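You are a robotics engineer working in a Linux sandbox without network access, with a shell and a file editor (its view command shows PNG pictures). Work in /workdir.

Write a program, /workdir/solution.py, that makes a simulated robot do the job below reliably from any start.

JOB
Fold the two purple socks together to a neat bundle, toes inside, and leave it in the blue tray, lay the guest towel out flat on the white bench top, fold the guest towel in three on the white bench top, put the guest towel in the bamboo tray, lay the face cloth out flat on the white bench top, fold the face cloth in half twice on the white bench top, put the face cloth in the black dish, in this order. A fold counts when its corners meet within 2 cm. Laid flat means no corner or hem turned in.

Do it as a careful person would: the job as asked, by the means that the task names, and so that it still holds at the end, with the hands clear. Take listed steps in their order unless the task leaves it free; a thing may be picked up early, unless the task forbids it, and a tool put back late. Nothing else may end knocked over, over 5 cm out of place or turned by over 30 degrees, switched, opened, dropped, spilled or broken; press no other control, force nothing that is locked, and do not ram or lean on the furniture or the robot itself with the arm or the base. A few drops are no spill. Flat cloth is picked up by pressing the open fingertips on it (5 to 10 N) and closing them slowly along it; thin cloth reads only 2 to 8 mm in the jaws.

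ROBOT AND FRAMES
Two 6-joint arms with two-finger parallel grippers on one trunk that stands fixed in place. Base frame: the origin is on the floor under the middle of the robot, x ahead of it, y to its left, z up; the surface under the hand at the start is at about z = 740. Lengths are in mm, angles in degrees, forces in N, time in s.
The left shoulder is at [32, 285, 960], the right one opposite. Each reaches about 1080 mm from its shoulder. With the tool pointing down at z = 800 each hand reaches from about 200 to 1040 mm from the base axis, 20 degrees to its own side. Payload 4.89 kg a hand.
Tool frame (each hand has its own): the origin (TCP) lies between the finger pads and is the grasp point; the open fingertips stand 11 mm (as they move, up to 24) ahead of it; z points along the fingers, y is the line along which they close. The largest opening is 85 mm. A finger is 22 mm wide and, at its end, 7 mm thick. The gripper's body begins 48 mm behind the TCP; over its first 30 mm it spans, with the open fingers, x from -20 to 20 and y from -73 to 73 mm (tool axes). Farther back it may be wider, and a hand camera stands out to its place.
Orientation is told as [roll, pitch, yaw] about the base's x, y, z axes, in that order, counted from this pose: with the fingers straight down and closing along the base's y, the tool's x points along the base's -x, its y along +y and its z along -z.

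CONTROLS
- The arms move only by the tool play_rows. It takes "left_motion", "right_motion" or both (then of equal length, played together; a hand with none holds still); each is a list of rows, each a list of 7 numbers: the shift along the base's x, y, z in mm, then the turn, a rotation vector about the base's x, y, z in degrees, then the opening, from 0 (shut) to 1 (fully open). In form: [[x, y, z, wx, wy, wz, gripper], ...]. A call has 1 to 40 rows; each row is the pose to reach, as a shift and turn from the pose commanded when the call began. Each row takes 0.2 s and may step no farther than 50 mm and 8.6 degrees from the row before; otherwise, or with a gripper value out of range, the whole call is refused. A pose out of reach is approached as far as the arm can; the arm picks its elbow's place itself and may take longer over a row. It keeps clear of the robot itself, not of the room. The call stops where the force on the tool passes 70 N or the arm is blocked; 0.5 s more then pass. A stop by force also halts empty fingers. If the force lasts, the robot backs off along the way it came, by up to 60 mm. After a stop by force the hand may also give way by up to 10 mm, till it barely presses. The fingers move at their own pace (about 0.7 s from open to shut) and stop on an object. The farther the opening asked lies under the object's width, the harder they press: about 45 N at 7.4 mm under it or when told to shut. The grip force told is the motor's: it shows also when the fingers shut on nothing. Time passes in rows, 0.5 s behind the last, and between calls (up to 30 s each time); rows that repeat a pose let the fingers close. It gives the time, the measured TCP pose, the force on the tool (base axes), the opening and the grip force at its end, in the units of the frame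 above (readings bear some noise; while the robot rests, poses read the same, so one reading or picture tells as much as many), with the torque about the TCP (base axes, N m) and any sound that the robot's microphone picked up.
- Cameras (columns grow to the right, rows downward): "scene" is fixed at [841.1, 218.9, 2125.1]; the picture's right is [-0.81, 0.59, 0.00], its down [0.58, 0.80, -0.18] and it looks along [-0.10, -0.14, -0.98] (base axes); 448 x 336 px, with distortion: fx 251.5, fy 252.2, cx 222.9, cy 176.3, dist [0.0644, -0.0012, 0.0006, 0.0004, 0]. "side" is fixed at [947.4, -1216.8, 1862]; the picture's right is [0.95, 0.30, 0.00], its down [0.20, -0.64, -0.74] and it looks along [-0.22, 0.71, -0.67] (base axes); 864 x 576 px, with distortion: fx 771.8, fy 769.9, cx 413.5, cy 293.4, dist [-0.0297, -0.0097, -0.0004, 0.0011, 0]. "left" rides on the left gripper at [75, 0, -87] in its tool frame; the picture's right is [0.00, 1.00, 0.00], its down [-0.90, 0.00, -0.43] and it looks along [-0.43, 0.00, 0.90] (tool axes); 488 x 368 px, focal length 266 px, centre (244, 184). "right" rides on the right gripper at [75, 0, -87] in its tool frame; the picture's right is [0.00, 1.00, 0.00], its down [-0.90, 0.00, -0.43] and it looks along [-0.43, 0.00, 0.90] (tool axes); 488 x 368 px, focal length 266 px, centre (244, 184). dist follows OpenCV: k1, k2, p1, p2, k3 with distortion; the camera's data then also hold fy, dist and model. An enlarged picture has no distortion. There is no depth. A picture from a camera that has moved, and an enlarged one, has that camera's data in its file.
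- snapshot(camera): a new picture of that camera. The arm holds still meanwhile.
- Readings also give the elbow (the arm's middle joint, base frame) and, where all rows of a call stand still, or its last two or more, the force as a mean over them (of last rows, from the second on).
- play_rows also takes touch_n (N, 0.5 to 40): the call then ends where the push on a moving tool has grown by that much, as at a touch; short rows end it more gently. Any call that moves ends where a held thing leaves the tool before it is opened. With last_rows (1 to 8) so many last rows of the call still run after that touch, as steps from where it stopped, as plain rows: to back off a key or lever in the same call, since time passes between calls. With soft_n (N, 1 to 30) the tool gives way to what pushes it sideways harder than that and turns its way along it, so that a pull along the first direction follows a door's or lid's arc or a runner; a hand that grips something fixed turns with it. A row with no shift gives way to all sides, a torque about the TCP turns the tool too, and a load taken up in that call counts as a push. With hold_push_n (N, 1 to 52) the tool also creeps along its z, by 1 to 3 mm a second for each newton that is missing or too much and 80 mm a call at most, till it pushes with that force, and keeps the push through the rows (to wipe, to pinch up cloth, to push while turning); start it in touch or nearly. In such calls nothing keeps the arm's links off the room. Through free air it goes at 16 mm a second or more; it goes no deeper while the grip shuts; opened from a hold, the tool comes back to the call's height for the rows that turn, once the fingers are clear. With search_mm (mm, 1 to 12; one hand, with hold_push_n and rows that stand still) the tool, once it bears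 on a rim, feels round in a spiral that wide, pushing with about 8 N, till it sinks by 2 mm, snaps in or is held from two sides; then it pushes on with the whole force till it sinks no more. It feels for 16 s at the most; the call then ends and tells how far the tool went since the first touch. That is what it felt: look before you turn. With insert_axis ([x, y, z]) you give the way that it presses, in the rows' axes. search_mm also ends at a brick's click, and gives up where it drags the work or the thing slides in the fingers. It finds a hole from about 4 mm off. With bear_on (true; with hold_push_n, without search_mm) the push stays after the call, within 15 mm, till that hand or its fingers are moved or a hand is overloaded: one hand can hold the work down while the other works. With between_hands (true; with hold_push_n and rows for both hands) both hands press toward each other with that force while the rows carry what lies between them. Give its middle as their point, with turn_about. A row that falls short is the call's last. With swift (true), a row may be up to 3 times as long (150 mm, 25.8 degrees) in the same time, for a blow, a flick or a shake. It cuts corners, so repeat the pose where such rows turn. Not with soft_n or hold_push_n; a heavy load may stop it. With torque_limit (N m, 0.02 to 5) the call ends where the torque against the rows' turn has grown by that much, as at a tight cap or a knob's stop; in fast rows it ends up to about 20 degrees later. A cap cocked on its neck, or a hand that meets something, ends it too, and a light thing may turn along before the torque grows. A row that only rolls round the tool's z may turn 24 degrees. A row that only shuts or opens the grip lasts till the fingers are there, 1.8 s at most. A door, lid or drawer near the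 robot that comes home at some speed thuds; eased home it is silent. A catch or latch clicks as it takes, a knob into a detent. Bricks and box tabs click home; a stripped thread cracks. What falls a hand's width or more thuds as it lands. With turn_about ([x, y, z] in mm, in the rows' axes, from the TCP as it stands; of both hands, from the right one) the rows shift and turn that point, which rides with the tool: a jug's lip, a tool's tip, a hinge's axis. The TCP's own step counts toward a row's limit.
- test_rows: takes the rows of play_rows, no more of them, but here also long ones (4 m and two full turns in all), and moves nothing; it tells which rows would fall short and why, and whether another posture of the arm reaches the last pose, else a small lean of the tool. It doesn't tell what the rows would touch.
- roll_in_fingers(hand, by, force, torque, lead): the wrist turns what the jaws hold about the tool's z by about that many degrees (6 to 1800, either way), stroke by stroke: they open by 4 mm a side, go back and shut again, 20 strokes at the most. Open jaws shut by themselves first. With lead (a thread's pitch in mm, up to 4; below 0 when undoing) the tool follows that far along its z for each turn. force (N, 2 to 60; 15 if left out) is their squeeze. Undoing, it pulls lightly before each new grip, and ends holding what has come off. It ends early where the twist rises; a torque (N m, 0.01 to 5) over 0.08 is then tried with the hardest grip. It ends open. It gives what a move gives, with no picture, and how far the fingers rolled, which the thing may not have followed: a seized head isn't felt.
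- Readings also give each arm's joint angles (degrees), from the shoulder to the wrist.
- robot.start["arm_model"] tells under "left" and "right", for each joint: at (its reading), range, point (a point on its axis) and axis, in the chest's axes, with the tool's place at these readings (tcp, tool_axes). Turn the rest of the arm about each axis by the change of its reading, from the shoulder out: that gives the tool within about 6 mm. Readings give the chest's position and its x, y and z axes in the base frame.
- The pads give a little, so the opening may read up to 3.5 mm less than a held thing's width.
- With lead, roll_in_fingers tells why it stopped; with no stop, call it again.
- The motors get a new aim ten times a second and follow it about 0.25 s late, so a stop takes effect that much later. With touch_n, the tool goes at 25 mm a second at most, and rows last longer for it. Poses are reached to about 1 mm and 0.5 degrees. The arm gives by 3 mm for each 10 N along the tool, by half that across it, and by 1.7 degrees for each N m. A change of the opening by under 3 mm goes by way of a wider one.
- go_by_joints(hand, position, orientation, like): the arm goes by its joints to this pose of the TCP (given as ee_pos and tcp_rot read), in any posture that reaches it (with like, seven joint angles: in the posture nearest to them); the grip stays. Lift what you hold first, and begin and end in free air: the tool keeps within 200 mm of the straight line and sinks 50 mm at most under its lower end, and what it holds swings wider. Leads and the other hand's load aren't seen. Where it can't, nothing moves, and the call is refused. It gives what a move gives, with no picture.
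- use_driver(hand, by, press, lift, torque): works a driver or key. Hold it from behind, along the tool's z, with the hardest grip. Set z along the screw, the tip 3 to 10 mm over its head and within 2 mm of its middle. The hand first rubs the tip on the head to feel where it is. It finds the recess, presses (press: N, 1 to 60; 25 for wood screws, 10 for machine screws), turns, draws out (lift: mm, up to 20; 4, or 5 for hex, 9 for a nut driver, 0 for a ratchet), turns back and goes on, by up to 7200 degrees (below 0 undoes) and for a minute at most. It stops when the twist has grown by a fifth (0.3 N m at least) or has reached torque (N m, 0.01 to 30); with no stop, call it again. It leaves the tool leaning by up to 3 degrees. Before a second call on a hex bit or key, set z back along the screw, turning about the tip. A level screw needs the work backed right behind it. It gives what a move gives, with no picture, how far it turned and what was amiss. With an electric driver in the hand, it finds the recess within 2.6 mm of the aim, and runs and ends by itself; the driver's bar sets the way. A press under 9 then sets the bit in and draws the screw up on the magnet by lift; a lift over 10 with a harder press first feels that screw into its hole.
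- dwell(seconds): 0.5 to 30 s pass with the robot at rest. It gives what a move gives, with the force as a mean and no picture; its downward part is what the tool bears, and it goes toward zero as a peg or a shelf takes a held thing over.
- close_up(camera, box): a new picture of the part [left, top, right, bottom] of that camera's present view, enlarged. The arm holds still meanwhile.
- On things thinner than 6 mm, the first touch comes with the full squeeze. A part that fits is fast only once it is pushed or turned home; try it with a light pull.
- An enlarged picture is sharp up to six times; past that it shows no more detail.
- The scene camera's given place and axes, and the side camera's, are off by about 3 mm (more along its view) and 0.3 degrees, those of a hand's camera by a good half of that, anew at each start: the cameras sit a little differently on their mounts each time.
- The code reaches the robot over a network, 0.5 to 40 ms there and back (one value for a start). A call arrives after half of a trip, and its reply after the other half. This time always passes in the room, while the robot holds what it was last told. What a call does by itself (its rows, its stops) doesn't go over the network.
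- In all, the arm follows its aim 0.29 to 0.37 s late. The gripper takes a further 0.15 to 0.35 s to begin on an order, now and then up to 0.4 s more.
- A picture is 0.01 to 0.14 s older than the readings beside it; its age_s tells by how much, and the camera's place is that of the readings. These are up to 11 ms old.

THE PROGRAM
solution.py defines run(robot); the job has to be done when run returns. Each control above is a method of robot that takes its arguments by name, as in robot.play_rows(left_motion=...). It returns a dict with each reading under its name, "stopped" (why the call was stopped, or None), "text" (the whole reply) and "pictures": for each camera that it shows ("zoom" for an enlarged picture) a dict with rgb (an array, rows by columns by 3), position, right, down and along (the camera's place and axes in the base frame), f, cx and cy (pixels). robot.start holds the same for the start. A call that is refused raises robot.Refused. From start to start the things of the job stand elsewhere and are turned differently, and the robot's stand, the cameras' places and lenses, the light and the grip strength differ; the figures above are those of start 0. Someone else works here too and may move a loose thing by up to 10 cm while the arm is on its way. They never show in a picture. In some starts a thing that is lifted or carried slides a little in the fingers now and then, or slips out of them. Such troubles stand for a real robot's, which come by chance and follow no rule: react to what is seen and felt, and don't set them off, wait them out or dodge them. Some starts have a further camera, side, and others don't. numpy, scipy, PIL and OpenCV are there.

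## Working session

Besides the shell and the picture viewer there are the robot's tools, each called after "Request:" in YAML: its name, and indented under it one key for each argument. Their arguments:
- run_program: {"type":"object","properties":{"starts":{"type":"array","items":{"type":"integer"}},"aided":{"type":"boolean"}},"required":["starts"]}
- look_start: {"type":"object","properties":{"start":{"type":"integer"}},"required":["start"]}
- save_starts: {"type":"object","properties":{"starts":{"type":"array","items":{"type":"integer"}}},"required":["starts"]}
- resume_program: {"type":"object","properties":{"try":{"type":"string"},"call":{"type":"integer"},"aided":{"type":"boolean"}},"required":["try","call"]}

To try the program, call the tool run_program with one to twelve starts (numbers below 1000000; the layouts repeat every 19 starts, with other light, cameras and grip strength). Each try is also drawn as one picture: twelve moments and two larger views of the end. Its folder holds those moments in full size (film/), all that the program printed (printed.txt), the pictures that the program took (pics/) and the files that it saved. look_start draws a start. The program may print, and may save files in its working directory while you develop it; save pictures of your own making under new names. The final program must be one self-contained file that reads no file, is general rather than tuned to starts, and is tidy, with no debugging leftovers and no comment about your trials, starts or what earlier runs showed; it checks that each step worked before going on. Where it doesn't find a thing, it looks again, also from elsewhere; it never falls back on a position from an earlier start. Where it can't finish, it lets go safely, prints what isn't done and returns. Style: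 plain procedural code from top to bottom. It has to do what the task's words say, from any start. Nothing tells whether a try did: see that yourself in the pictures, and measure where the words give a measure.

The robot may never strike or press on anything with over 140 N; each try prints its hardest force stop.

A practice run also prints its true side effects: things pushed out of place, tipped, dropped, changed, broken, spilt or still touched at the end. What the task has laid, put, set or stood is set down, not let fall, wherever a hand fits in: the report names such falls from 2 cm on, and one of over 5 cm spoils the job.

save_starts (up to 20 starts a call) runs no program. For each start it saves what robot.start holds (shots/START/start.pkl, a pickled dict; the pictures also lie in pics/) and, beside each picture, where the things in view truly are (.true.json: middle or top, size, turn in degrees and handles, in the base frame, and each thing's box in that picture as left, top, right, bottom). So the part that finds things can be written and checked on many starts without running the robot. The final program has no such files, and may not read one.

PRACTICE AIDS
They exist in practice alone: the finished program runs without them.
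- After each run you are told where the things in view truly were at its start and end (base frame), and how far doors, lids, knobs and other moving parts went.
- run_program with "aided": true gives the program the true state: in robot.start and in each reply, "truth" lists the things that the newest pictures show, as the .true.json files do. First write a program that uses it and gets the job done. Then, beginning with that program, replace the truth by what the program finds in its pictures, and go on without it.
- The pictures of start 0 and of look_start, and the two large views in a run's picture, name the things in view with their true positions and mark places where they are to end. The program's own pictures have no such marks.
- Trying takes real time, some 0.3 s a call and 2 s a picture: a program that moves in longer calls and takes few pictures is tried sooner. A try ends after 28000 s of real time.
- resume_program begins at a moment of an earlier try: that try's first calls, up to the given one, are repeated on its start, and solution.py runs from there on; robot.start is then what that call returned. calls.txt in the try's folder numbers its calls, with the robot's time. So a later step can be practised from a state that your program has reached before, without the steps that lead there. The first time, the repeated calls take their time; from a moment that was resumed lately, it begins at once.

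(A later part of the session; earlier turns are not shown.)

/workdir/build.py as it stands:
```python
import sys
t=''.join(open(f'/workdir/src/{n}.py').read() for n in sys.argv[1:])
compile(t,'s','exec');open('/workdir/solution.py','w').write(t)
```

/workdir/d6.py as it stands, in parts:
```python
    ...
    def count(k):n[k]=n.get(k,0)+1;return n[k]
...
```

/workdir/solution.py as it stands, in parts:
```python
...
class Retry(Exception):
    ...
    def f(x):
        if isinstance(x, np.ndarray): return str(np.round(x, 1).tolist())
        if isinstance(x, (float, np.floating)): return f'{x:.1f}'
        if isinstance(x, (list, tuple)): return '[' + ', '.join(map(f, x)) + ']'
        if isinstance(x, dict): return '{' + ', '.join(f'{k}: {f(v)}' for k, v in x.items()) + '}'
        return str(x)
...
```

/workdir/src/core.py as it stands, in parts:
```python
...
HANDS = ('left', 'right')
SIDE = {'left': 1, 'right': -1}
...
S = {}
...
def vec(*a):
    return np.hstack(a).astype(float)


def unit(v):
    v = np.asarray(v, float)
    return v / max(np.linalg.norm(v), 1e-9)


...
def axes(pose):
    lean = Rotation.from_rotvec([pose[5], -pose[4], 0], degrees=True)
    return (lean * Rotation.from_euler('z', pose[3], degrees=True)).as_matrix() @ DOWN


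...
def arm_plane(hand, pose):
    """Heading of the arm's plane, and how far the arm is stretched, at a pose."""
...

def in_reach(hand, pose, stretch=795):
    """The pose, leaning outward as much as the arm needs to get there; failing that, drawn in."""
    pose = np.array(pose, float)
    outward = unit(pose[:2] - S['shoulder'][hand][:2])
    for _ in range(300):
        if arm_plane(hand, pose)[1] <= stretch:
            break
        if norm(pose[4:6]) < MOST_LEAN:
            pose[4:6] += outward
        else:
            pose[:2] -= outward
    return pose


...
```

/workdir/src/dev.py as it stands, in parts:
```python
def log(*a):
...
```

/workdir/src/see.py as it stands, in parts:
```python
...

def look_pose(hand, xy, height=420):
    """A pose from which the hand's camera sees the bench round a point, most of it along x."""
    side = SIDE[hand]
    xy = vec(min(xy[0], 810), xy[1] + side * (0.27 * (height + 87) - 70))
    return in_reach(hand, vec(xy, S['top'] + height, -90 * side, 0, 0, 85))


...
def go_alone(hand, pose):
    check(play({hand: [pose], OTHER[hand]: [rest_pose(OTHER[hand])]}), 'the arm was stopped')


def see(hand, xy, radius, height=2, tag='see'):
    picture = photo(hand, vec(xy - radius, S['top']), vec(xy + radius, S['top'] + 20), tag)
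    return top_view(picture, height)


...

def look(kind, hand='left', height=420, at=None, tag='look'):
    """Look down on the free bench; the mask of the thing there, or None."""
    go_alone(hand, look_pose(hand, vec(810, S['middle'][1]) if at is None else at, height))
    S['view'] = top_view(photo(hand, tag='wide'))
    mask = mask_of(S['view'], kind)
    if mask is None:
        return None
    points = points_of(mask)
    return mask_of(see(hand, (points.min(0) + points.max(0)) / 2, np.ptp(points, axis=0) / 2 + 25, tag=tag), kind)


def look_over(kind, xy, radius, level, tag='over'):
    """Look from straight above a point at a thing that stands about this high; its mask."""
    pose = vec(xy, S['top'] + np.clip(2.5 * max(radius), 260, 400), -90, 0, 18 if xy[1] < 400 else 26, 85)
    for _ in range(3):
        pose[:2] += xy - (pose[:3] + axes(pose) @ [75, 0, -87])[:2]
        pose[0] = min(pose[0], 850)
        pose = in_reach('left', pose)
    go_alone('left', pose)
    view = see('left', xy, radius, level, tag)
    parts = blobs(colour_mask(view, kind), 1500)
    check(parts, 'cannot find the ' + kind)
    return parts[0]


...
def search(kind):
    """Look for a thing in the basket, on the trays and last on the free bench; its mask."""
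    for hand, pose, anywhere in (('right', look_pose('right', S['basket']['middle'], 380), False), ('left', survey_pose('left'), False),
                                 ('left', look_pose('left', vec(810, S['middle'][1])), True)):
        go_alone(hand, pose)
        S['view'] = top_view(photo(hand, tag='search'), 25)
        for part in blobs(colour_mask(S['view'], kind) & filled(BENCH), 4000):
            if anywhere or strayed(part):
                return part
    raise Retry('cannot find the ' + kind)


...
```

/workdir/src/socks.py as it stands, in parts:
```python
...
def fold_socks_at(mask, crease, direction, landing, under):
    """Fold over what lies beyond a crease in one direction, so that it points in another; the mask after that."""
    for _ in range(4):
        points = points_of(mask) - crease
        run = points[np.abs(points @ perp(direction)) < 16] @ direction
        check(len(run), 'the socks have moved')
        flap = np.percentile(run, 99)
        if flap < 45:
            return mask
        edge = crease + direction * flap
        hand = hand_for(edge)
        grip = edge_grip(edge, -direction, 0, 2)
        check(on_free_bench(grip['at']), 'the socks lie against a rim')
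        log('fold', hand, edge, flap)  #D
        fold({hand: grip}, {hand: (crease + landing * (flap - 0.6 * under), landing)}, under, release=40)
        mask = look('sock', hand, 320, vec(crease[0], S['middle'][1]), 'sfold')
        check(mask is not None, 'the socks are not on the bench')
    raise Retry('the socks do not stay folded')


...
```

```bash
cd /workdir; python - <<'E'
def sub(f,a,b,n=1):
    s=open(f).read(); assert s.count(a)>=1,(f,a); open(f,'w').write(s.replace(a,b) if n==0 else s.replace(a,b,n))
sub('src/core.py','''def in_reach(hand, pose, stretch=795):''','''def in_reach(hand, pose, stretch=795, outward=None):''')
sub('src/core.py','''    outward = unit(pose[:2] - S['shoulder'][hand][:2])
    for _ in range(300):''','''    outward = unit(outward or pose[:2] - S['shoulder'][hand][:2])
    for _ in range(300):''')
sub('src/see.py',"return in_reach(hand, vec(xy, S['top'] + height, -90 * side, 0, 0, 85))","return in_reach(hand, vec(xy, S['top'] + height, -90 * side, 0, 0, 85), outward=(1, 0))")
sub('src/see.py',"""    for _ in range(3):
        pose[:2] += xy - (pose[:3] + axes(pose) @ [75, 0, -87])[:2]
        pose[0] = min(pose[0], 850)
        pose = in_reach('left', pose)
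""","""    for _ in range(3):
        pose[:2] += xy - (pose[:3] + axes(pose) @ [75, 0, -87])[:2]
        pose[0] = min(pose[0], 880)
        pose = in_reach('left', pose, outward=(1, 0))
""")
E
python build.py core see grip socks flat folds main dev var; python - <<'E'
exec(open('/workdir/solution.py').read())
S.update(top=740.,shoulder={h: vec(60, 420 * SIDE[h], 960) for h in HANDS})
for h,xy,H in (('left',(810,0),420),('right',(810,0),420),('left',(770,-30),330),('right',(770,30),330),('right',(800,-380),380),('left',(740,0),320)):
    p=look_pose(h,vec(xy),H);c=p[:3]+axes(p)@[75,0,-87];f=axes(p)
    def hit(u,v):
        d=f@[-.43,0,.903]+f[:,1]*u/266+f@[-.903,0,-.43]*v/266;return (c+d*(740-c[2])/d[2])[:2].round()
    print(h,xy,H,p.round(),'top',hit(-244,-184),hit(0,-184),hit(244,-184),'fingers',hit(-100,56),hit(100,56))
E
timeout 550 python d6.py 0 3 | grep -v "tray {\|dish {"
```

```text
left (810, 0) 420 [ 810.   67. 1160.  -90.   12.    0.   85.] top [552. 214.] [899. 226.] [1381.  242.] fingers [ 677. -217.] [1170. -295.]
right (810, 0) 420 [ 810.  -67. 1160.   90.   12.    0.   85.] top [1381. -242.] [ 899. -226.] [ 552. -214.] fingers [1170.  295.] [677. 217.]
left (770, -30) 330 [ 770.   13. 1070.  -90.    0.    0.   85.] top [451. 155.] [770. 155.] [1089.  155.] fingers [ 577. -231.] [ 963. -231.]
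right (770, 30) 330 [ 770.  -13. 1070.   90.    0.    0.   85.] top [1089. -155.] [ 770. -155.] [ 451. -155.] fingers [963. 231.] [577. 231.]
right (800, -380) 380 [ 800. -436. 1120.   90.    0.    0.   85.] top [1157. -587.] [ 800. -587.] [ 443. -587.] fingers [1016. -155.] [ 584. -155.]
left (740, 0) 320 [ 740.   40. 1060.  -90.    0.    0.   85.] top [429. 181.] [740. 181.] [1051.  181.] fingers [ 552. -196.] [ 928. -196.]
mode 3
Done.
sim s 631 calls 306
0s/0: {flip: 12, sback: 22, wide: 60, share: 0.5, over: 13, lax: 1}
2s/1: basket {middle: [800.0, -370.0], turn: 3.2, mirror: 1, share: 1.0}
5s/3: socks {middle: [700.0, 1.0], turn: 285.5, mirror: 1, share: 1.0} {middle: [791.0, 83.0], turn: 149.5, mirror: -1, share: 0.6} 50349 165.0
29s/7: socks {middle: [700.0, 0.0], turn: 285.5, mirror: 1, share: 1.0} {middle: [900.0, -19.0], turn: 254.5, mirror: -1, share: 1.0} 69346 263.2
47s/11: socks {middle: [900.0, -20.0], turn: 254.5, mirror: -1, share: 1.0} {middle: [900.0, -19.0], turn: 255.2, mirror: -1, share: 1.0} 34476 2.2
97s/17: share 56.2
116s/20: share 74.4
134s/22: share 100.0
134s/22: STEP the socks bundled in the blue tray None
312s/47: DRAG right {at: [603.5, -35.6], inward: [0.9, 0.5], flaw: 0.0, index: 0} [633.0, -143.9]
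326s/49: HEM [{at: [612.0, 151.0], inward: [0.7, -0.7], flaw: 0.0, index: 1087}, {at: [610.9, -129.7], inward: [0.7, 0.7], flaw: 0.1, index: 1}]
354s/54: FLAT
370s/58: BOX fold1 [[[753.6, 152.0], [752.1, -132.0]], [[953.4, 151.0], [951.9, -133.0]]] [199.8, 284.0] [-81.2, 2.0] 87.4
385s/60: BOX fold2 [[[802.8, 150.3], [752.0, -129.2]], [[858.3, 140.2], [807.5, -139.3]]] [56.4, 284.1] [-84.6, 0.1] 57.7
408s/63: BOX tray [[[870.0, 573.0], [870.0, 297.0]], [[1008.0, 573.0], [1008.0, 297.0]]] [138.0, 276.0] [81.6, -8.1] 101.1
408s/63: share 100.0 100.0 [[-70.0, -0.0], [68.0, -0.0]] {middle: [940.0, 435.0], turn: -2.5, mirror: 1, share: 1.0}
408s/63: STEP the guest towel folded in the bamboo tray None
538s/81: HEM [{at: [959.1, 149.0], inward: [-0.9, -0.5], flaw: 0.0, index: 540}, {at: [893.7, -114.8], inward: [-0.5, 0.9], flaw: 0.0, index: 270}]
558s/85: HEM [{at: [640.0, 145.0], inward: [0.7, -0.7], flaw: 0.0, index: 772}, {at: [640.0, -125.0], inward: [0.7, 0.7], flaw: 0.0, index: 0}]
580s/88: FLAT
595s/91: BOX fold1 [[[640.0, 146.0], [640.0, -126.0]], [[776.0, 146.0], [776.0, -126.0]]] [136.0, 272.0] [1.0, -0.0] 101.1
610s/93: BOX fold2 [[[641.0, 10.0], [641.0, -124.0]], [[775.0, 10.0], [775.0, -124.0]]] [134.0, 134.0] [-5.0, -5.0] 101.4
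628s/96: BOX tray [[[641.0, 380.0], [641.0, 246.0]], [[775.0, 380.0], [775.0, 246.0]]] [134.0, 134.0] [0.0, 0.0] 101.5
628s/96: share 100.0 100.0 [[-67.0, 0.0], [67.0, 0.0]] {middle: [708.0, 313.0], turn: 0.0, mirror: 1, share: 1.0}
628s/96: STEP the face cloth folded in the black dish None
```

```bash
cd /workdir; python - <<'E'
def sub(f,a,b,n=1):
    s=open(f).read(); assert s.count(a)>=1,(f,a); open(f,'w').write(s.replace(a,b) if n==0 else s.replace(a,b,n))
sub('src/core.py','''def in_reach(hand, pose, stretch=795, outward=None):''','''def in_reach(hand, pose, stretch=795):''')
sub('src/core.py','''    outward = unit(outward or pose[:2] - S['shoulder'][hand][:2])''','''    outward = unit(pose[:2] - S['shoulder'][hand][:2])''')
sub('src/see.py',"""    xy = vec(min(xy[0], 810), xy[1] + side * (0.27 * (height + 87) - 70))
    return in_reach(hand, vec(xy, S['top'] + height, -90 * side, 0, 0, 85), outward=(1, 0))""","""    return drawn_in(hand, vec(xy[0], xy[1] + side * (0.27 * (height + 87) - 70), S['top'] + height, -90 * side, 0, 0, 85))""")
sub('src/see.py',"def look_pose(",'''def drawn_in(hand, pose):
    """The pose, moved toward the robot as far as the arm and the cabinet need it."""
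    while pose[0] > 850 or pose[0] > 600 and arm_plane(hand, pose)[1] > 795:
        pose[0] -= 5
    return in_reach(hand, pose)


def look_pose(''')
s=open('src/see.py').read();a=s.index("    pose = vec(xy, S['top'] + np.clip(2.5");b=s.index("    view = see('left', xy, radius, level")
open('src/see.py','w').write(s[:a]+"""    height = np.clip(2.4 * max(radius), 260, 400)
    go_alone('left', drawn_in('left', vec(xy[0], np.clip(xy[1] - 44, -200, 450), S['top'] + height, -90, 0, 18, 85)))
"""+s[b:])
E
python build.py core see grip socks flat folds main dev var; python - <<'E'
exec(open('/workdir/solution.py').read())
S.update(top=740.,shoulder={h: vec(60, 420 * SIDE[h], 960) for h in HANDS})
for h,xy,H in (('left',(810,0),420),('right',(810,0),420),('left',(900,0),320),('right',(800,-380),380),('right',(900,-380),380)):
    p=look_pose(h,vec(xy),H);c=p[:3]+axes(p)@[75,0,-87];f=axes(p)
    def hit(u,v):
        d=f@[-.43,0,.903]+f[:,1]*u/266+f@[-.903,0,-.43]*v/266;return (c+d*(740-c[2])/d[2])[:2].round()
    print(h,xy,H,p.round(),'top',hit(-244,-184),hit(0,-184),hit(244,-184),'fingers',hit(-100,56),hit(100,56))
E
timeout 550 python d6.py 0 3 | grep -v "tray {\|dish {"
```

```text
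left (810, 0) 420 [ 745.   67. 1160.  -90.    0.    0.   85.] top [358. 224.] [745. 224.] [1132.  224.] fingers [ 510. -245.] [ 980. -245.]
right (810, 0) 420 [ 745.  -67. 1160.   90.    0.    0.   85.] top [1132. -224.] [ 745. -224.] [ 358. -224.] fingers [980. 245.] [510. 245.]
left (900, 0) 320 [ 795.   40. 1060.  -90.    0.    0.   85.] top [484. 181.] [795. 181.] [1106.  181.] fingers [ 607. -196.] [ 983. -196.]
right (800, -380) 380 [ 800. -436. 1120.   90.    0.    0.   85.] top [1157. -587.] [ 800. -587.] [ 443. -587.] fingers [1016. -155.] [ 584. -155.]
right (900, -380) 380 [ 850. -436. 1120.   90.    0.    0.   85.] top [1207. -587.] [ 850. -587.] [ 493. -587.] fingers [1066. -155.] [ 634. -155.]
mode 3
Done.
sim s 627 calls 305
0s/0: {flip: 12, sback: 22, wide: 60, share: 0.5, over: 13, lax: 1}
2s/1: basket {middle: [800.0, -370.0], turn: 3.2, mirror: 1, share: 1.0}
5s/3: socks {middle: [700.0, 1.0], turn: 285.5, mirror: 1, share: 1.0} {middle: [791.0, 83.0], turn: 149.5, mirror: -1, share: 0.6} 50440 165.2
25s/7: socks {middle: [700.0, 1.0], turn: 285.5, mirror: 1, share: 1.0} {middle: [900.0, -19.0], turn: 254.5, mirror: -1, share: 1.0} 69320 263.1
43s/11: socks {middle: [900.0, -20.0], turn: 254.5, mirror: -1, share: 1.0} {middle: [899.0, -21.0], turn: 256.0, mirror: -1, share: 1.0} 34432 2.2
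93s/18: share 56.6
111s/21: share 74.6
130s/23: share 100.0
130s/23: STEP the socks bundled in the blue tray None
309s/46: DRAG right {at: [603.3, -35.2], inward: [0.9, 0.5], flaw: 0.0, index: 0} [633.0, -143.9]
323s/47: HEM [{at: [611.9, 151.0], inward: [0.7, -0.7], flaw: 0.1, index: 1086}, {at: [611.0, -131.0], inward: [0.7, 0.7], flaw: 0.0, index: 1}]
352s/51: FLAT
368s/52: BOX fold1 [[[670.0, 151.0], [670.0, -131.0]], [[952.0, 151.0], [952.0, -131.0]]] [282.0, 282.0] [1.0, 0.0] 100.7
383s/54: BOX fold2 [[[669.0, 150.0], [669.0, -130.0]], [[810.0, 150.0], [810.0, -130.0]]] [141.0, 280.0] [0.0, -4.0] 101.0
406s/56: BOX tray [[[870.0, 572.0], [870.0, 297.0]], [[1007.0, 572.0], [1007.0, 297.0]]] [137.0, 275.0] [-4.0, -5.0] 101.1
406s/56: share 100.0 100.0 [[-70.0, -0.5], [67.0, -0.5]] {middle: [940.0, 435.0], turn: -2.5, mirror: 1, share: 1.0}
406s/56: STEP the guest towel folded in the bamboo tray None
535s/71: HEM [{at: [959.0, 148.4], inward: [-0.9, -0.5], flaw: 0.0, index: 539}, {at: [893.7, -114.6], inward: [-0.5, 0.9], flaw: 0.0, index: 270}]
554s/73: HEM [{at: [640.0, 145.0], inward: [0.7, -0.7], flaw: 0.0, index: 772}, {at: [640.0, -125.0], inward: [0.7, 0.7], flaw: 0.0, index: 0}]
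577s/76: FLAT
592s/78: BOX fold1 [[[640.0, 146.0], [640.0, -126.0]], [[776.0, 146.0], [776.0, -126.0]]] [136.0, 272.0] [1.0, -0.0] 101.1
607s/80: BOX fold2 [[[641.0, 9.0], [641.0, -123.0]], [[774.0, 9.0], [774.0, -123.0]]] [133.0, 132.0] [-6.0, -7.0] 101.5
624s/82: BOX tray [[[641.0, 380.0], [641.0, 246.0]], [[775.0, 380.0], [775.0, 246.0]]] [134.0, 134.0] [1.0, 2.0] 101.5
624s/82: share 100.0 100.0 [[-67.0, 0.0], [67.0, 0.0]] {middle: [708.0, 313.0], turn: 0.0, mirror: 1, share: 1.0}
624s/82: STEP the face cloth folded in the black dish None
```

```bash
cd /workdir; sed -i "s/mask = look('sock', hand, 320, vec(crease\[0\], S\['middle'\]\[1\]), 'sfold')/mask = look('sock', hand, tag='sfold')/" src/socks.py
python - <<'E'
def sub(f,a,b,n=1):
    s=open(f).read(); assert s.count(a)>=1,(f,a); open(f,'w').write(s.replace(a,b) if n==0 else s.replace(a,b,n))
sub('src/see.py',"def look(kind, hand='left', height=420, at=None, tag='look'):","def look(kind, hand='left', tag='look'):")
sub('src/see.py',"look_pose(hand, vec(810, S['middle'][1]) if at is None else at, height))","look_pose(hand, S['middle']))")
sub('src/see.py',"look_pose('left', vec(810, S['middle'][1]))","look_pose('left', S['middle'])")
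E
python build.py core see grip socks flat folds main dev var; timeout 550 python d6.py 0 0 | grep -E "!|sim|STEP|RETRY|Error"
```

```text
sim s 434 calls 214
72s/11: STEP the socks bundled in the blue tray None
264s/33: STEP the guest towel folded in the bamboo tray None
432s/50: STEP the face cloth folded in the black dish None
```

Request:
run_program:
  starts: [95,96,97,98,99,100,101,102,103,106,108,111]

```text
start 95: the program ran to its end; ended at 844 s after 342 calls; force stops 0; side effects: none; picture: runs/011_start95/film.png
truly, at the start (base frame, mm): sock tray top [716.0, 524.0, 745.0], turned -87.0 degrees; purple sock middle [669.0, -16.0, 742.0]; purple sock middle [927.0, -29.0, 742.0]; guest towel middle [737.0, -423.0, 777.0]; white bench top top [938.0, 33.0, 740.0], turned -90.0 degrees; bath tray top [941.0, 442.0, 745.0], turned -89.0 degrees; face cloth middle [854.0, -410.0, 767.0]; cloth dish top [708.0, 313.0, 745.0], turned -90.0 degrees; brown laundry basket middle [771.0, -367.0, 772.0], turned -90.0 degrees; black dish middle [708.0, 313.0, 751.0], turned -90.0 degrees
truly, at the end (base frame, mm): sock tray top [716.0, 524.0, 745.0], turned -87.0 degrees; purple sock middle [719.0, 526.0, 761.0]; purple sock middle [733.0, 526.0, 760.0]; guest towel middle [937.0, 447.0, 755.0]; white bench top top [938.0, 33.0, 740.0], turned -90.0 degrees; bath tray top [941.0, 442.0, 745.0], turned -89.0 degrees; face cloth middle [717.0, 100.0, 756.0]; cloth dish top [708.0, 313.0, 745.0], turned -90.0 degrees; black dish middle [708.0, 313.0, 751.0], turned -90.0 degrees; brown laundry basket middle [790.0, -366.0, 772.0], turned -94.0 degrees; blue tray middle [716.0, 524.0, 756.0], turned -87.0 degrees; bamboo tray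 middle [941.0, 442.0, 753.0], turned -89.0 degrees; room door lever middle [399.0, 672.0, 1021.0], turned to -0.0 degrees (shut 0.0, open 40.0)
truly, parts that move: room door lever turns from 0 (shut) to 40 (open) degrees: -0 at the start, -0 to -0 on the way, -0 at the end
Not done: the face cloth folded in the black dish - the cloth slipped

start 96: the program ran to its end; ended at 286 s after 183 calls; force stops 12, the hardest at 70 N; side effects: none; picture: runs/011_start96/film.png
truly, at the start (base frame, mm): sock tray top [703.0, 524.0, 745.0], turned -86.0 degrees; purple sock middle [668.0, -39.0, 742.0]; purple sock middle [927.0, -12.0, 742.0]; guest towel middle [737.0, -440.0, 777.0]; white bench top top [938.0, 33.0, 740.0], turned -90.0 degrees; bath tray top [949.0, 406.0, 745.0], turned -86.0 degrees; face cloth middle [854.0, -432.0, 767.0]; cloth dish top [708.0, 313.0, 745.0], turned -90.0 degrees; brown laundry basket middle [773.0, -385.0, 772.0], turned -93.0 degrees; black dish middle [708.0, 313.0, 751.0], turned -90.0 degrees
truly, at the end (base frame, mm): sock tray top [703.0, 524.0, 745.0], turned -86.0 degrees; purple sock middle [668.0, -39.0, 742.0]; purple sock middle [680.0, -37.0, 748.0]; guest towel middle [739.0, -442.0, 777.0]; white bench top top [938.0, 33.0, 740.0], turned -90.0 degrees; bath tray top [949.0, 406.0, 745.0], turned -86.0 degrees; face cloth middle [856.0, -435.0, 767.0]; cloth dish top [708.0, 313.0, 745.0], turned -90.0 degrees; black dish middle [708.0, 313.0, 751.0], turned -90.0 degrees; brown laundry basket middle [776.0, -388.0, 772.0], turned -93.0 degrees; blue tray middle [703.0, 524.0, 756.0], turned -86.0 degrees; bamboo tray middle [949.0, 406.0, 753.0], turned -86.0 degrees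; room door lever middle [399.0, 672.0, 1021.0], turned to -0.0 degrees (shut 0.0, open 40.0)
truly, parts that move: room door lever turns from 0 (shut) to 40 (open) degrees: -0 at the start, -0 to -0 on the way, -0 at the end
Not done: the socks bundled in the blue tray, the guest towel folded in the bamboo tray, the face cloth folded in the black dish - the arm was stopped

start 97: the program ran to its end; ended at 597 s after 258 calls; force stops 0; side effects: none; picture: runs/011_start97/film.png
truly, at the start (base frame, mm): sock tray top [708.0, 523.0, 745.0], turned -92.0 degrees; purple sock middle [928.0, -9.0, 742.0]; purple sock middle [718.0, 14.0, 742.0]; guest towel middle [757.0, -446.0, 777.0]; white bench top top [938.0, 33.0, 740.0], turned -90.0 degrees; bath tray top [935.0, 418.0, 745.0], turned -87.0 degrees; face cloth middle [873.0, -430.0, 767.0]; cloth dish top [708.0, 313.0, 745.0], turned -90.0 degrees; brown laundry basket middle [790.0, -389.0, 772.0], turned -89.0 degrees; black dish middle [708.0, 313.0, 751.0], turned -90.0 degrees
truly, at the end (base frame, mm): sock tray top [708.0, 523.0, 745.0], turned -92.0 degrees; purple sock middle [715.0, 512.0, 762.0]; purple sock middle [721.0, 510.0, 763.0]; guest towel middle [945.0, 435.0, 754.0]; white bench top top [938.0, 33.0, 740.0], turned -90.0 degrees; bath tray top [935.0, 418.0, 745.0], turned -87.0 degrees; face cloth middle [708.0, 324.0, 758.0]; cloth dish top [709.0, 324.0, 745.0], turned -89.0 degrees; black dish middle [709.0, 324.0, 751.0], turned -89.0 degrees; brown laundry basket middle [790.0, -389.0, 772.0], turned -89.0 degrees; blue tray middle [708.0, 523.0, 756.0], turned -92.0 degrees; bamboo tray middle [935.0, 418.0, 753.0], turned -87.0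 degrees
Done.

start 98: the program ran to its end; ended at 808 s after 308 calls; force stops 0; side effects: none; picture: runs/011_start98/film.png
truly, at the start (base frame, mm): sock tray top [698.0, 516.0, 745.0], turned -89.0 degrees; purple sock middle [717.0, -13.0, 742.0]; purple sock middle [878.0, -21.0, 743.0]; guest towel middle [808.0, -447.0, 777.0]; white bench top top [938.0, 33.0, 740.0], turned -90.0 degrees; bath tray top [937.0, 427.0, 745.0], turned -87.0 degrees; face cloth middle [925.0, -433.0, 767.0]; cloth dish top [708.0, 313.0, 745.0], turned -90.0 degrees; black dish middle [708.0, 313.0, 751.0], turned -90.0 degrees; brown laundry basket middle [842.0, -391.0, 772.0], turned -90.0 degrees
truly, at the end (base frame, mm): sock tray top [698.0, 516.0, 745.0], turned -89.0 degrees; purple sock middle [885.0, 8.0, 746.0]; purple sock middle [743.0, -182.0, 756.0]; guest towel middle [807.0, -456.0, 777.0]; white bench top top [938.0, 33.0, 740.0], turned -90.0 degrees; bath tray top [937.0, 427.0, 745.0], turned -87.0 degrees; face cloth middle [924.0, -444.0, 767.0]; cloth dish top [708.0, 313.0, 745.0], turned -90.0 degrees; black dish middle [708.0, 313.0, 751.0], turned -90.0 degrees; brown laundry basket middle [842.0, -400.0, 772.0], turned -91.0 degrees; blue tray middle [698.0, 516.0, 756.0], turned -89.0 degrees; bamboo tray middle [937.0, 427.0, 753.0], turned -87.0 degrees; room door lever middle [399.0, 672.0, 1021.0], turned to -0.0 degrees (shut 0.0, open 40.0)
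truly, parts that move: room door lever turns from 0 (shut) to 40 (open) degrees: -0 at the start, -0 to -0 on the way, -0 at the end
Not done: the socks bundled in the blue tray, the guest towel folded in the bamboo tray, the face cloth folded in the black dish - the socks do not lie on each other

start 99: the program ran to its end; ended at 547 s after 233 calls; force stops 0; side effects: none; picture: runs/011_start99/film.png
truly, at the start (base frame, mm): sock tray top [698.0, 517.0, 745.0], turned -84.0 degrees; purple sock middle [927.0, -27.0, 742.0]; purple sock middle [669.0, 11.0, 742.0]; guest towel middle [751.0, -444.0, 777.0]; white bench top top [938.0, 33.0, 740.0], turned -90.0 degrees; bath tray top [940.0, 401.0, 745.0], turned -88.0 degrees; face cloth middle [867.0, -424.0, 767.0]; cloth dish top [708.0, 313.0, 745.0], turned -90.0 degrees; brown laundry basket middle [782.0, -386.0, 772.0], turned -87.0 degrees; black dish middle [708.0, 313.0, 751.0], turned -90.0 degrees; blue tray middle [698.0, 517.0, 756.0], turned -84.0 degrees
truly, at the end (base frame, mm): sock tray top [698.0, 517.0, 745.0], turned -84.0 degrees; purple sock middle [695.0, 501.0, 762.0]; purple sock middle [692.0, 502.0, 762.0]; guest towel middle [946.0, 384.0, 757.0]; white bench top top [938.0, 33.0, 740.0], turned -90.0 degrees; bath tray top [940.0, 401.0, 745.0], turned -88.0 degrees; face cloth middle [709.0, 315.0, 758.0]; cloth dish top [708.0, 322.0, 745.0], turned -89.0 degrees; black dish middle [708.0, 322.0, 751.0], turned -89.0 degrees; brown laundry basket middle [782.0, -397.0, 772.0], turned -86.0 degrees; blue tray middle [698.0, 517.0, 756.0], turned -84.0 degrees; bamboo tray middle [940.0, 401.0, 753.0], turned -88.0 degrees; room door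 lever middle [399.0, 672.0, 1021.0], turned to -0.0 degrees (shut 0.0, open 40.0)
truly, parts that move: room door lever turns from 0 (shut) to 40 (open) degrees: -0 at the start, -0 to -0 on the way, -0 at the end
Done.

start 100: the program ran to its end; ended at 823 s after 327 calls; force stops 3, the hardest at 70 N; side effects: none; picture: runs/011_start100/film.png
truly, at the start (base frame, mm): sock tray top [718.0, 524.0, 745.0], turned -89.0 degrees; purple sock middle [928.0, -23.0, 742.0]; purple sock middle [717.0, -6.0, 742.0]; guest towel middle [738.0, -444.0, 777.0]; white bench top top [938.0, 33.0, 740.0], turned -90.0 degrees; bath tray top [933.0, 409.0, 745.0], turned -93.0 degrees; face cloth middle [855.0, -431.0, 767.0]; cloth dish top [708.0, 313.0, 745.0], turned -90.0 degrees; brown laundry basket middle [772.0, -388.0, 772.0], turned -90.0 degrees; black dish middle [708.0, 313.0, 751.0], turned -90.0 degrees
truly, at the end (base frame, mm): sock tray top [718.0, 524.0, 745.0], turned -89.0 degrees; purple sock middle [905.0, 99.0, 748.0]; purple sock middle [694.0, -6.0, 746.0]; guest towel middle [742.0, -462.0, 777.0]; white bench top top [938.0, 33.0, 740.0], turned -90.0 degrees; bath tray top [933.0, 409.0, 745.0], turned -93.0 degrees; face cloth middle [858.0, -445.0, 767.0]; cloth dish top [708.0, 313.0, 745.0], turned -90.0 degrees; black dish middle [708.0, 313.0, 751.0], turned -90.0 degrees; brown laundry basket middle [775.0, -405.0, 772.0], turned -89.0 degrees; blue tray middle [718.0, 524.0, 756.0], turned -89.0 degrees; bamboo tray middle [933.0, 409.0, 753.0], turned -93.0 degrees; room door lever middle [399.0, 672.0, 1021.0], turned to -0.0 degrees (shut 0.0, open 40.0)
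truly, parts that move: room door lever turns from 0 (shut) to 40 (open) degrees: -0 at the start, -0 to -0 on the way, -0 at the end
Not done: the socks bundled in the blue tray, the guest towel folded in the bamboo tray, the face cloth folded in the black dish - the socks do not lie on each other

start 101: the program ran to its end; ended at 811 s after 336 calls; force stops 0; side effects: cloth dish was pushed out of place; linen basket was pushed out of place; picture: runs/011_start101/film.png
truly, at the start (base frame, mm): sock tray top [705.0, 520.0, 745.0], turned -89.0 degrees; purple sock middle [878.0, -24.0, 742.0]; purple sock middle [668.0, 25.0, 742.0]; guest towel middle [769.0, -444.0, 777.0]; white bench top top [938.0, 33.0, 740.0], turned -90.0 degrees; bath tray top [932.0, 420.0, 745.0], turned -86.0 degrees; face cloth middle [885.0, -430.0, 767.0]; cloth dish top [708.0, 313.0, 745.0], turned -90.0 degrees; black dish middle [708.0, 313.0, 751.0], turned -90.0 degrees; brown laundry basket middle [803.0, -387.0, 772.0], turned -90.0 degrees; blue tray middle [705.0, 520.0, 756.0], turned -89.0 degrees
truly, at the end (base frame, mm): sock tray top [710.0, 563.0, 745.0], turned -91.0 degrees; purple sock middle [704.0, 368.0, 758.0]; purple sock middle [712.0, 146.0, 753.0]; guest towel middle [795.0, -291.0, 771.0]; white bench top top [938.0, 33.0, 740.0], turned -90.0 degrees; bath tray top [932.0, 420.0, 745.0], turned -86.0 degrees; face cloth middle [893.0, -261.0, 764.0]; cloth dish top [718.0, 385.0, 745.0], turned -91.0 degrees; black dish middle [718.0, 385.0, 751.0], turned -91.0 degrees; brown laundry basket middle [810.0, -233.0, 772.0], turned -81.0 degrees; blue tray middle [710.0, 563.0, 756.0], turned -91.0 degrees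; bamboo tray middle [932.0, 420.0, 753.0], turned -86.0 degrees
Not done: the socks bundled in the blue tray, the guest towel folded in the bamboo tray, the face cloth folded in the black dish - the socks do not lie on each other

start 102: the program ran to its end; ended at 557 s after 235 calls; force stops 0; side effects: none; picture: runs/011_start102/film.png
truly, at the start (base frame, mm): sock tray top [694.0, 521.0, 745.0], turned -85.0 degrees; purple sock middle [880.0, 7.0, 742.0]; purple sock middle [717.0, 1.0, 743.0]; guest towel middle [854.0, -418.0, 777.0]; white bench top top [938.0, 33.0, 740.0], turned -90.0 degrees; bath tray top [951.0, 430.0, 745.0], turned -97.0 degrees; face cloth middle [972.0, -419.0, 767.0]; cloth dish top [708.0, 313.0, 745.0], turned -90.0 degrees; black dish middle [708.0, 313.0, 751.0], turned -90.0 degrees; brown laundry basket middle [895.0, -366.0, 772.0], turned -97.0 degrees; blue tray middle [694.0, 521.0, 756.0], turned -85.0 degrees
truly, at the end (base frame, mm): sock tray top [694.0, 521.0, 745.0], turned -85.0 degrees; purple sock middle [703.0, 522.0, 759.0]; purple sock middle [711.0, 520.0, 758.0]; guest towel middle [948.0, 429.0, 754.0]; white bench top top [938.0, 33.0, 740.0], turned -90.0 degrees; bath tray top [951.0, 430.0, 745.0], turned -97.0 degrees; face cloth middle [709.0, 313.0, 758.0]; cloth dish top [709.0, 324.0, 745.0], turned -89.0 degrees; black dish middle [709.0, 324.0, 751.0], turned -89.0 degrees; blue tray middle [694.0, 521.0, 756.0], turned -85.0 degrees; brown laundry basket middle [895.0, -366.0, 772.0], turned -97.0 degrees; bamboo tray middle [951.0, 430.0, 753.0], turned -97.0 degrees; room door lever middle [399.0, 672.0, 1021.0], turned to -0.0 degrees (shut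 0.0, open 40.0)
truly, parts that move: room door lever turns from 0 (shut) to 40 (open) degrees: -0 at the start, -0 to -0 on the way, -0 at the end
Done.

start 103: the program ran to its end; ended at 823 s after 307 calls; force stops 0; side effects: none; picture: runs/011_start103/film.png
truly, at the start (base frame, mm): sock tray top [738.0, 518.0, 745.0], turned -91.0 degrees; purple sock middle [928.0, -20.0, 742.0]; purple sock middle [717.0, 12.0, 742.0]; guest towel middle [826.0, -438.0, 777.0]; white bench top top [938.0, 33.0, 740.0], turned -90.0 degrees; bath tray top [951.0, 413.0, 745.0], turned -91.0 degrees; face cloth middle [944.0, -435.0, 767.0]; cloth dish top [708.0, 313.0, 745.0], turned -90.0 degrees; black dish middle [708.0, 313.0, 751.0], turned -90.0 degrees; brown laundry basket middle [865.0, -385.0, 772.0], turned -95.0 degrees
truly, at the end (base frame, mm): sock tray top [738.0, 518.0, 745.0], turned -91.0 degrees; purple sock middle [898.0, -27.0, 746.0]; purple sock middle [616.0, 54.0, 702.0]; guest towel middle [832.0, -447.0, 777.0]; white bench top top [938.0, 33.0, 740.0], turned -90.0 degrees; bath tray top [951.0, 413.0, 745.0], turned -91.0 degrees; face cloth middle [949.0, -441.0, 767.0]; cloth dish top [710.0, 308.0, 745.0], turned -90.0 degrees; black dish middle [710.0, 308.0, 751.0], turned -90.0 degrees; brown laundry basket middle [869.0, -393.0, 772.0], turned -94.0 degrees; blue tray middle [738.0, 518.0, 756.0], turned -91.0 degrees; bamboo tray middle [951.0, 413.0, 753.0], turned -91.0 degrees; room door lever middle [399.0, 672.0, 1021.0], turned to -0.0 degrees (shut 0.0, open 40.0)
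truly, parts that move: room door lever turns from 0 (shut) to 40 (open) degrees: -0 at the start, -0 to -0 on the way, -0 at the end
Not done: the socks bundled in the blue tray, the guest towel folded in the bamboo tray, the face cloth folded in the black dish - the socks do not lie on each other

start 106: the program ran to its end; ended at 677 s after 287 calls; force stops 0; side effects: none; picture: runs/011_start106/film.png
truly, at the start (base frame, mm): sock tray top [717.0, 513.0, 745.0], turned -91.0 degrees; purple sock middle [928.0, 5.0, 743.0]; purple sock middle [669.0, -10.0, 742.0]; guest towel middle [772.0, -437.0, 777.0]; white bench top top [938.0, 33.0, 740.0], turned -90.0 degrees; bath tray top [938.0, 405.0, 745.0], turned -86.0 degrees; face cloth middle [889.0, -429.0, 767.0]; cloth dish top [708.0, 313.0, 745.0], turned -90.0 degrees; brown laundry basket middle [809.0, -382.0, 772.0], turned -93.0 degrees; black dish middle [708.0, 313.0, 751.0], turned -90.0 degrees
truly, at the end (base frame, mm): sock tray top [718.0, 513.0, 745.0], turned -91.0 degrees; purple sock middle [716.0, 514.0, 760.0]; purple sock middle [715.0, 516.0, 761.0]; guest towel middle [945.0, 421.0, 754.0]; white bench top top [938.0, 33.0, 740.0], turned -90.0 degrees; bath tray top [938.0, 405.0, 745.0], turned -86.0 degrees; face cloth middle [703.0, 314.0, 758.0]; cloth dish top [708.0, 321.0, 745.0], turned -90.0 degrees; black dish middle [708.0, 321.0, 751.0], turned -90.0 degrees; brown laundry basket middle [809.0, -382.0, 772.0], turned -93.0 degrees; blue tray middle [718.0, 513.0, 756.0], turned -91.0 degrees; bamboo tray middle [938.0, 405.0, 753.0], turned -86.0 degrees; room door lever middle [399.0, 672.0, 1021.0], turned to -0.0 degrees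 (shut 0.0, open 40.0)
truly, parts that move: room door lever turns from 0 (shut) to 40 (open) degrees: -0 at the start, -0 to -0 on the way, -0 at the end
Done.

start 108: the program ran to its end; ended at 542 s after 228 calls; force stops 0; side effects: none; picture: runs/011_start108/film.png
truly, at the start (base frame, mm): sock tray top [689.0, 521.0, 745.0], turned -87.0 degrees; purple sock middle [717.0, -2.0, 742.0]; purple sock middle [928.0, 7.0, 742.0]; guest towel middle [782.0, -427.0, 777.0]; white bench top top [938.0, 33.0, 740.0], turned -90.0 degrees; bath tray top [931.0, 438.0, 745.0], turned -93.0 degrees; face cloth middle [899.0, -416.0, 767.0]; cloth dish top [708.0, 313.0, 745.0], turned -90.0 degrees; brown laundry basket middle [818.0, -372.0, 772.0], turned -92.0 degrees; black dish middle [708.0, 313.0, 751.0], turned -90.0 degrees
truly, at the end (base frame, mm): sock tray top [689.0, 521.0, 745.0], turned -87.0 degrees; purple sock middle [670.0, 523.0, 762.0]; purple sock middle [664.0, 525.0, 761.0]; guest towel middle [925.0, 442.0, 754.0]; white bench top top [938.0, 33.0, 740.0], turned -90.0 degrees; bath tray top [931.0, 438.0, 745.0], turned -93.0 degrees; face cloth middle [706.0, 308.0, 758.0]; cloth dish top [708.0, 321.0, 745.0], turned -90.0 degrees; black dish middle [708.0, 321.0, 751.0], turned -90.0 degrees; brown laundry basket middle [818.0, -372.0, 772.0], turned -92.0 degrees; blue tray middle [689.0, 521.0, 756.0], turned -87.0 degrees; bamboo tray middle [931.0, 438.0, 753.0], turned -93.0 degrees; room door lever middle [399.0, 672.0, 1021.0], turned to -0.0 degrees (shut 0.0, open 40.0)
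truly, parts that move: room door lever turns from 0 (shut) to 40 (open) degrees: -0 at the start, -0 to -0 on the way, -0 at the end
Done.

start 111: the program ran to its end; ended at 832 s after 347 calls; force stops 0; side effects: none; picture: runs/011_start111/film.png
truly, at the start (base frame, mm): sock tray top [722.0, 517.0, 745.0], turned -86.0 degrees; purple sock middle [927.0, 9.0, 742.0]; purple sock middle [718.0, -11.0, 742.0]; guest towel middle [846.0, -448.0, 777.0]; white bench top top [938.0, 33.0, 740.0], turned -90.0 degrees; bath tray top [947.0, 400.0, 745.0], turned -88.0 degrees; face cloth middle [963.0, -436.0, 767.0]; cloth dish top [708.0, 313.0, 745.0], turned -90.0 degrees; black dish middle [708.0, 313.0, 751.0], turned -90.0 degrees; blue tray middle [722.0, 517.0, 756.0], turned -86.0 degrees
truly, at the end (base frame, mm): sock tray top [722.0, 517.0, 745.0], turned -86.0 degrees; purple sock middle [716.0, 514.0, 761.0]; purple sock middle [727.0, 517.0, 762.0]; guest towel middle [960.0, 404.0, 754.0]; white bench top top [938.0, 33.0, 740.0], turned -90.0 degrees; bath tray top [947.0, 400.0, 745.0], turned -88.0 degrees; face cloth middle [769.0, -11.0, 745.0]; cloth dish top [708.0, 313.0, 745.0], turned -90.0 degrees; black dish middle [708.0, 313.0, 751.0], turned -90.0 degrees; blue tray middle [722.0, 517.0, 756.0], turned -86.0 degrees; brown laundry basket middle [881.0, -392.0, 772.0], turned -91.0 degrees; bamboo tray middle [947.0, 400.0, 753.0], turned -88.0 degrees; room door lever middle [399.0, 672.0, 1021.0], turned to -0.0 degrees (shut 0.0, open 40.0)
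truly, parts that move: room door lever turns from 0 (shut) to 40 (open) degrees: -0 at the start, -0 to -0 on the way, -0 at the end
Not done: the face cloth folded in the black dish - it does not lie flat
```

```bash
cd /workdir; cat > lg.sh <<'E'
#!/bin/bash
# lg.sh run 'sed range' starts...
r=$1; rng=$2; shift; shift
for s in "$@"; do echo "== $s $(head -1 runs/${r}_start$s/log.txt | cut -c7-)"; tail -n +2 runs/${r}_start$s/log.txt | sed -n "$rng" | grep -vE "touch|tray \{|dish \{|basket \{|front |laid|apex|spread" | sed -E 's/s\/[0-9]+:/:/; s/PINCH (l|r)[a-z]+ f [-0-9.]+ w ([0-9.]+).*/\1\2/; s/, inward: \[[^]]*\]//g; s/, index: [0-9]+//g; s/(stretch \w+ [0-9.]+).*\] /\1 /; s/the cloth slipped or.*/SLIP/; s/the fingers shut on nothing/EMPTY/; s/([0-9]{2,})\.[0-9]\b/\1/g; s/\.0\b//g; s/, /,/g; s/(middle|turn|mirror|share|at|flaw|length): //g' | cut -c1-150 | tr '\n' '|' | cut -c1-${W:-1500}; echo; done
E
W=900 ./lg.sh 011 '1,/STEP/p' 95 96 97 98 99 100 101 102 103 106 108 111
```

```text
== 95 {flip: 0, sback: 0, wide: 60, share: 0.5, over: 6, lax: 1}
6: socks {[657,-15],107,1,1} {[937,-28],76,-1,1} 69385 310|18: l3.7|18: r2.8|32: socks {[656,-13],107,1,1} {[674,-11],108,1,0.9} 39096 20|32: fold right [777,-178] 143|41: r3|49: fold left [646,175] 139|59: l3.9|69: bundle [130,166] 16752|84: l10|91: in tray [715,508,761] [0.9,0.5,1.3]|94: share 100|94: bundle [111,153] 13428|94: STEP the socks bundled in the blue tray None|

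== 96 {flip: 12, sback: 22, wide: 75, share: 0.5, over: 6, lax: 1}
6: socks {[938,-7],70,-1,1} {[658,-32],97,1,1} 69447 293|16: l3.5|16: r3.2|29: socks {[658,-30],97,1,1} {[672,-32],95,1,0.9} 37458 16|29: fold right [747,-210] 139|34:    STOP stopped in row 14 (right hand): the force on the tool passed its limit at 70 N (the readings are from after the stop); the commanded pose |34: RETRY the arm was stopped|51: socks {[658,-30],97,1,1} {[672,-32],95,1,0.9} 37497 17|51: fold right [747,-210] 140|56:    STOP stopped in row 14 (right hand): the force on the tool passed its limit at 70 N (the readings are from after the stop); the commanded pose |56: RETRY the arm was stopped|73: socks {[657,-30],97,1,1} {[672,-32],95,1,0.9} 37502 17|73: fold right [747,-211] 140|78:    STOP stopped in row 14 (right hand): the force on the tool passed its limit at 70 N (the readings are from after the stop); the commanded pose |78: RETRY the arm was stopped|95: socks {[658

== 97 {flip: 12, sback: 0, wide: 75, share: 0.5, over: 13, lax: 1}
6: socks {[728,6],278,1,1} {[939,-17],281,1,1} 68965 216|19: l3.8|19: r3.2|30: socks {[727,2],278,1,1} {[721,-2],101,-1,1} 36798 11|30: fold left [635,180] 138|41: l4.4|50: fold right [706,-187] 141|59: r4|68: bundle [123,152] 15464|83: l12|90: in tray [708,513,758] [-1,0.1,0.7]|94: share 100|94: bundle [108,133] 12408|94: STEP the socks bundled in the blue tray None|

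== 98 {flip: 0, sback: 0, wide: 60, share: 0.5, over: 13, lax: 1}
6: socks {[727,-19],288,1,1} {[868,-28],261,-1,1} 67706 207|17: l4.1|17: r3.8|28: socks {[866,-31],264,-1,1} {[889,-16],78,1,0.9} 39907 23|28: fold left [948,152] 139|36: l3.7|45: fold right [893,-209] 131|52: r0.1|54: RETRY EMPTY|72: socks {[842,-42],118,-1,0.7} {[865,-36],83,1,0.7} 27728 35|80: r3.4|96: socks {[692,-9],271,1,0.8} {[697,49],271,1,0.7} 30891 37|104: r4|119: socks {[701,-25],272,1,0.8} {[721,-16],265,1,0.8} 30699 37|130: r3.1|148: socks {[709,-8],76,1,0.8} {[711,-16],267,-1,0.8} 30226 19|155: l3.9|169: socks {[712,-16],296,-1,0.8} {[712,32],268,-1,0.7} 29753 26|179: r3.1|193: socks {[703,-61],95,1,0.9} {[689,-89],93,1,0.8} 34926 35|202: l4.4|216: socks {[696,-84],288,-1,0.7} {[682,-10],101,1,0.7} 32345 59|227: l4.4|242: socks {[884,32],269,-1,0.6} {[784,-187],45,1,0.5} 33253 218|252: r2.4|268: socks {[887,-18],85,1,0.7} {[790,-103],53,1,0.5} 37074 192|278: r2.8|294: socks

== 99 {flip: 12, sback: 22, wide: 60, share: 0.5, over: 13, lax: 1}
6: socks {[657,5],253,-1,1} {[935,-33],287,1,1} 68648 320|17: l3|17: r4.5|30: socks {[657,3],253,-1,1} {[665,2],253,-1,1} 36129 11|30: fold left [771,165] 136|38: l4.6|46: fold right [649,-178] 131|55: r5.2|64: bundle [119,162] 15378|80: l10|87: in tray [698,506,759] [-0.8,0,1.6]|90: share 100|90: bundle [106,147] 12728|90: STEP the socks bundled in the blue tray None|

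== 100 {flip: 12, sback: 0, wide: 75, share: 0.5, over: 6, lax: 1}
7: socks {[939,-32],276,1,1} {[729,-12],285,1,1} 69266 240|18: l2.2|18: r4|29: socks {[722,-18],283,1,1} {[714,-31],281,1,0.9} 37075 16|29: fold left [617,150] 136|40: l5.1|50: fold right [715,-213] 146|57: r0|59: RETRY EMPTY|76: socks {[729,-33],277,1,0.7} {[706,-31],109,-1,0.7} 26613 24|81:    STOP stopped in row 14 (right hand): the force on the tool passed its limit at 70 N (the readings are from after the stop); the commanded pose |81: RETRY the arm was stopped|97: socks {[729,-33],277,1,0.7} {[706,-30],109,-1,0.7} 26605 24|103:    STOP stopped in row 20 (right hand): the force on the tool passed its limit at 70 N (the readings are from after the stop); the commanded pose|103: RETRY the arm was stopped|122: socks {[729,-33],277,1,0.7} {[706,-30],109,-1,0.7} 26619 24|131: l6.2|146: socks {[647,83],94,-1,0.7} {[652,74],286,1,0.7} 28362 40|153: l3.7|167: socks {[693,86],84,-1,0.7} {[72

== 101 {flip: 0, sback: 22, wide: 60, share: 0.5, over: 6, lax: 1}
6: socks {[661,18],264,-1,1} {[870,-32],262,-1,1} 68326 229|18: l2.8|18: r4.1|29: socks {[872,-32],261,-1,1} {[885,-41],263,-1,0.9} 38490 20|29: fold left [962,144] 136|38: l3.7|48: fold right [894,-225] 145|56: r36|58:    STOP stopped in row 11 (right hand): the held thing left the tool; the commanded pose is now the measured one|58: RETRY SLIP|76: socks {[878,-14],49,1,0.4} {[844,-22],256,1,0.3} 14316 39|84: r2.9|94: socks {[772,75],306,-1,0.5} {[798,91],130,-1,0.5} 21862 29|102: l3.5|116: socks {[693,192],76,1,0.6} {[796,26],144,-1,0.5} 30478 196|124: r2.4|134: socks {[797,91],130,-1,0.4} {[676,208],232,1,0.3} 19808 82|143: l6.1|157: socks {[738,83],129,1,0.6} {[764,57],304,-1,0.5} 26015 40|167: r3.5|176: socks {[791,101],309,1,0.5} {[674,198],205,-1,0.4}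 24539 61|186: l6.2|199: socks {[772,72],306,-1,0.5} {[658,203],172,-1,0.4} 24523 60|208: l4.1|222: socks {[756,82],123,1,0.8} {[748

== 102 {flip: 12, sback: 22, wide: 60, share: 0.5, over: 13, lax: 1}
6: socks {[728,7],76,-1,1} {[870,11],109,1,1} 67479 225|18: l5.1|18: r4.3|29: socks {[869,12],108,1,1} {[877,13],106,1,1} 36164 10|29: fold right [989,-145] 136|39: r3.4|47: fold left [854,195] 134|55: l3.9|64: bundle [123,169] 16541|78: l11|85: in tray [693,512,759] [-0.6,0.2,1]|88: share 100|88: bundle [111,153] 13705|88: STEP the socks bundled in the blue tray None|

== 103 {flip: 12, sback: 22, wide: 75, share: 0.5, over: 13, lax: 1}
6: socks {[940,-12],84,-1,1} {[728,18],71,-1,1} 69839 252|17: l4.3|17: r2.2|28: socks {[728,19],71,-1,1} {[723,23],72,-1,1} 36201 10|28: fold right [606,-138] 137|37: r4.2|46: fold left [741,211] 143|54: l2|63: fold left [743,195] 127|70: l0|72: RETRY EMPTY|89: socks {[729,20],72,-1,0.7} {[755,8],284,-1,0.6} 25865 24|97: r2.8|111: socks {[654,-94],86,-1,0.7} {[745,-41],41,1,0.6} 28716 88|120: r3|135: socks {[669,-92],272,1,0.7} {[700,-89],243,-1,0.6} 30265 74|142: l3.3|157: socks {[677,43],78,1,0.7} {[700,-4],256,1,0.7} 30596 95|166: l3|181: socks {[656,5],264,-1,0.7} {[697,7],81,-1,0.7} 34529 101|190: l2.8|205: socks {[710,-7],267,1,0.7} {[705,-9],267,1,0.7} 26772 34|215: r4.6|229: socks {[678,-59],273,1,0.6} {[721,-51],245,-1,0.5} 25583 56|239: l4.2|253: socks {[682,-14],81,-1,0.8} {[663,45],101,-1,0.7} 31833 38|264: r2.7|279: socks {[681,-13],104,-1,0.8} {[651,3],115,-1,0.7} 32940 37|

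== 106 {flip: 12, sback: 0, wide: 75, share: 0.5, over: 6, lax: 1}
6: socks {[937,10],84,-1,1} {[659,-8],108,1,1} 68806 307|18: l4|18: r3.4|32: socks {[659,-8],108,1,1} {[665,-8],108,1,1} 35658 8|32: fold right [781,-166] 138|42: r4.1|50: fold left [644,175] 135|57: l3.6|66: bundle [118,162] 15382|81: l11|88: in tray [717,502,759] [-0.7,0,1.8]|92: share 100|92: bundle [103,153] 12258|92: STEP the socks bundled in the blue tray None|

== 108 {flip: 12, sback: 0, wide: 60, share: 0.5, over: 6, lax: 1}
6: socks {[729,3],74,-1,1} {[939,13],82,-1,1} 69160 212|16: l3.1|16: r3.7|28: socks {[728,6],76,-1,1} {[720,2],72,-1,1} 36367 13|28: fold right [616,-165] 143|36: r3.3|46: fold left [727,189] 133|53: l3.5|62: bundle [121,163] 15656|77: l9.4|84: in tray [690,511,760] [0.7,-0.5,1.6]|88: share 100|88: bundle [108,152] 12382|88: STEP the socks bundled in the blue tray None|

== 111 {flip: 0, sback: 22, wide: 75, share: 0.5, over: 13, lax: 1}
6: socks {[726,-4],84,-1,1} {[936,13],73,-1,1} 68725 229|17: l3.3|17: r3.5|28: socks {[727,-3],84,-1,1} {[708,-7],84,-1,0.9} 37701 19|28: fold right [644,-186] 139|37: r3.1|46: fold left [696,182] 138|53: l4.3|62: bundle [128,164] 16477|79: l13|86: in tray [721,506,759] [0.2,0.7,0.6]|90: share 100|90: bundle [116,150] 13768|90: STEP the socks bundled in the blue tray None|
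```

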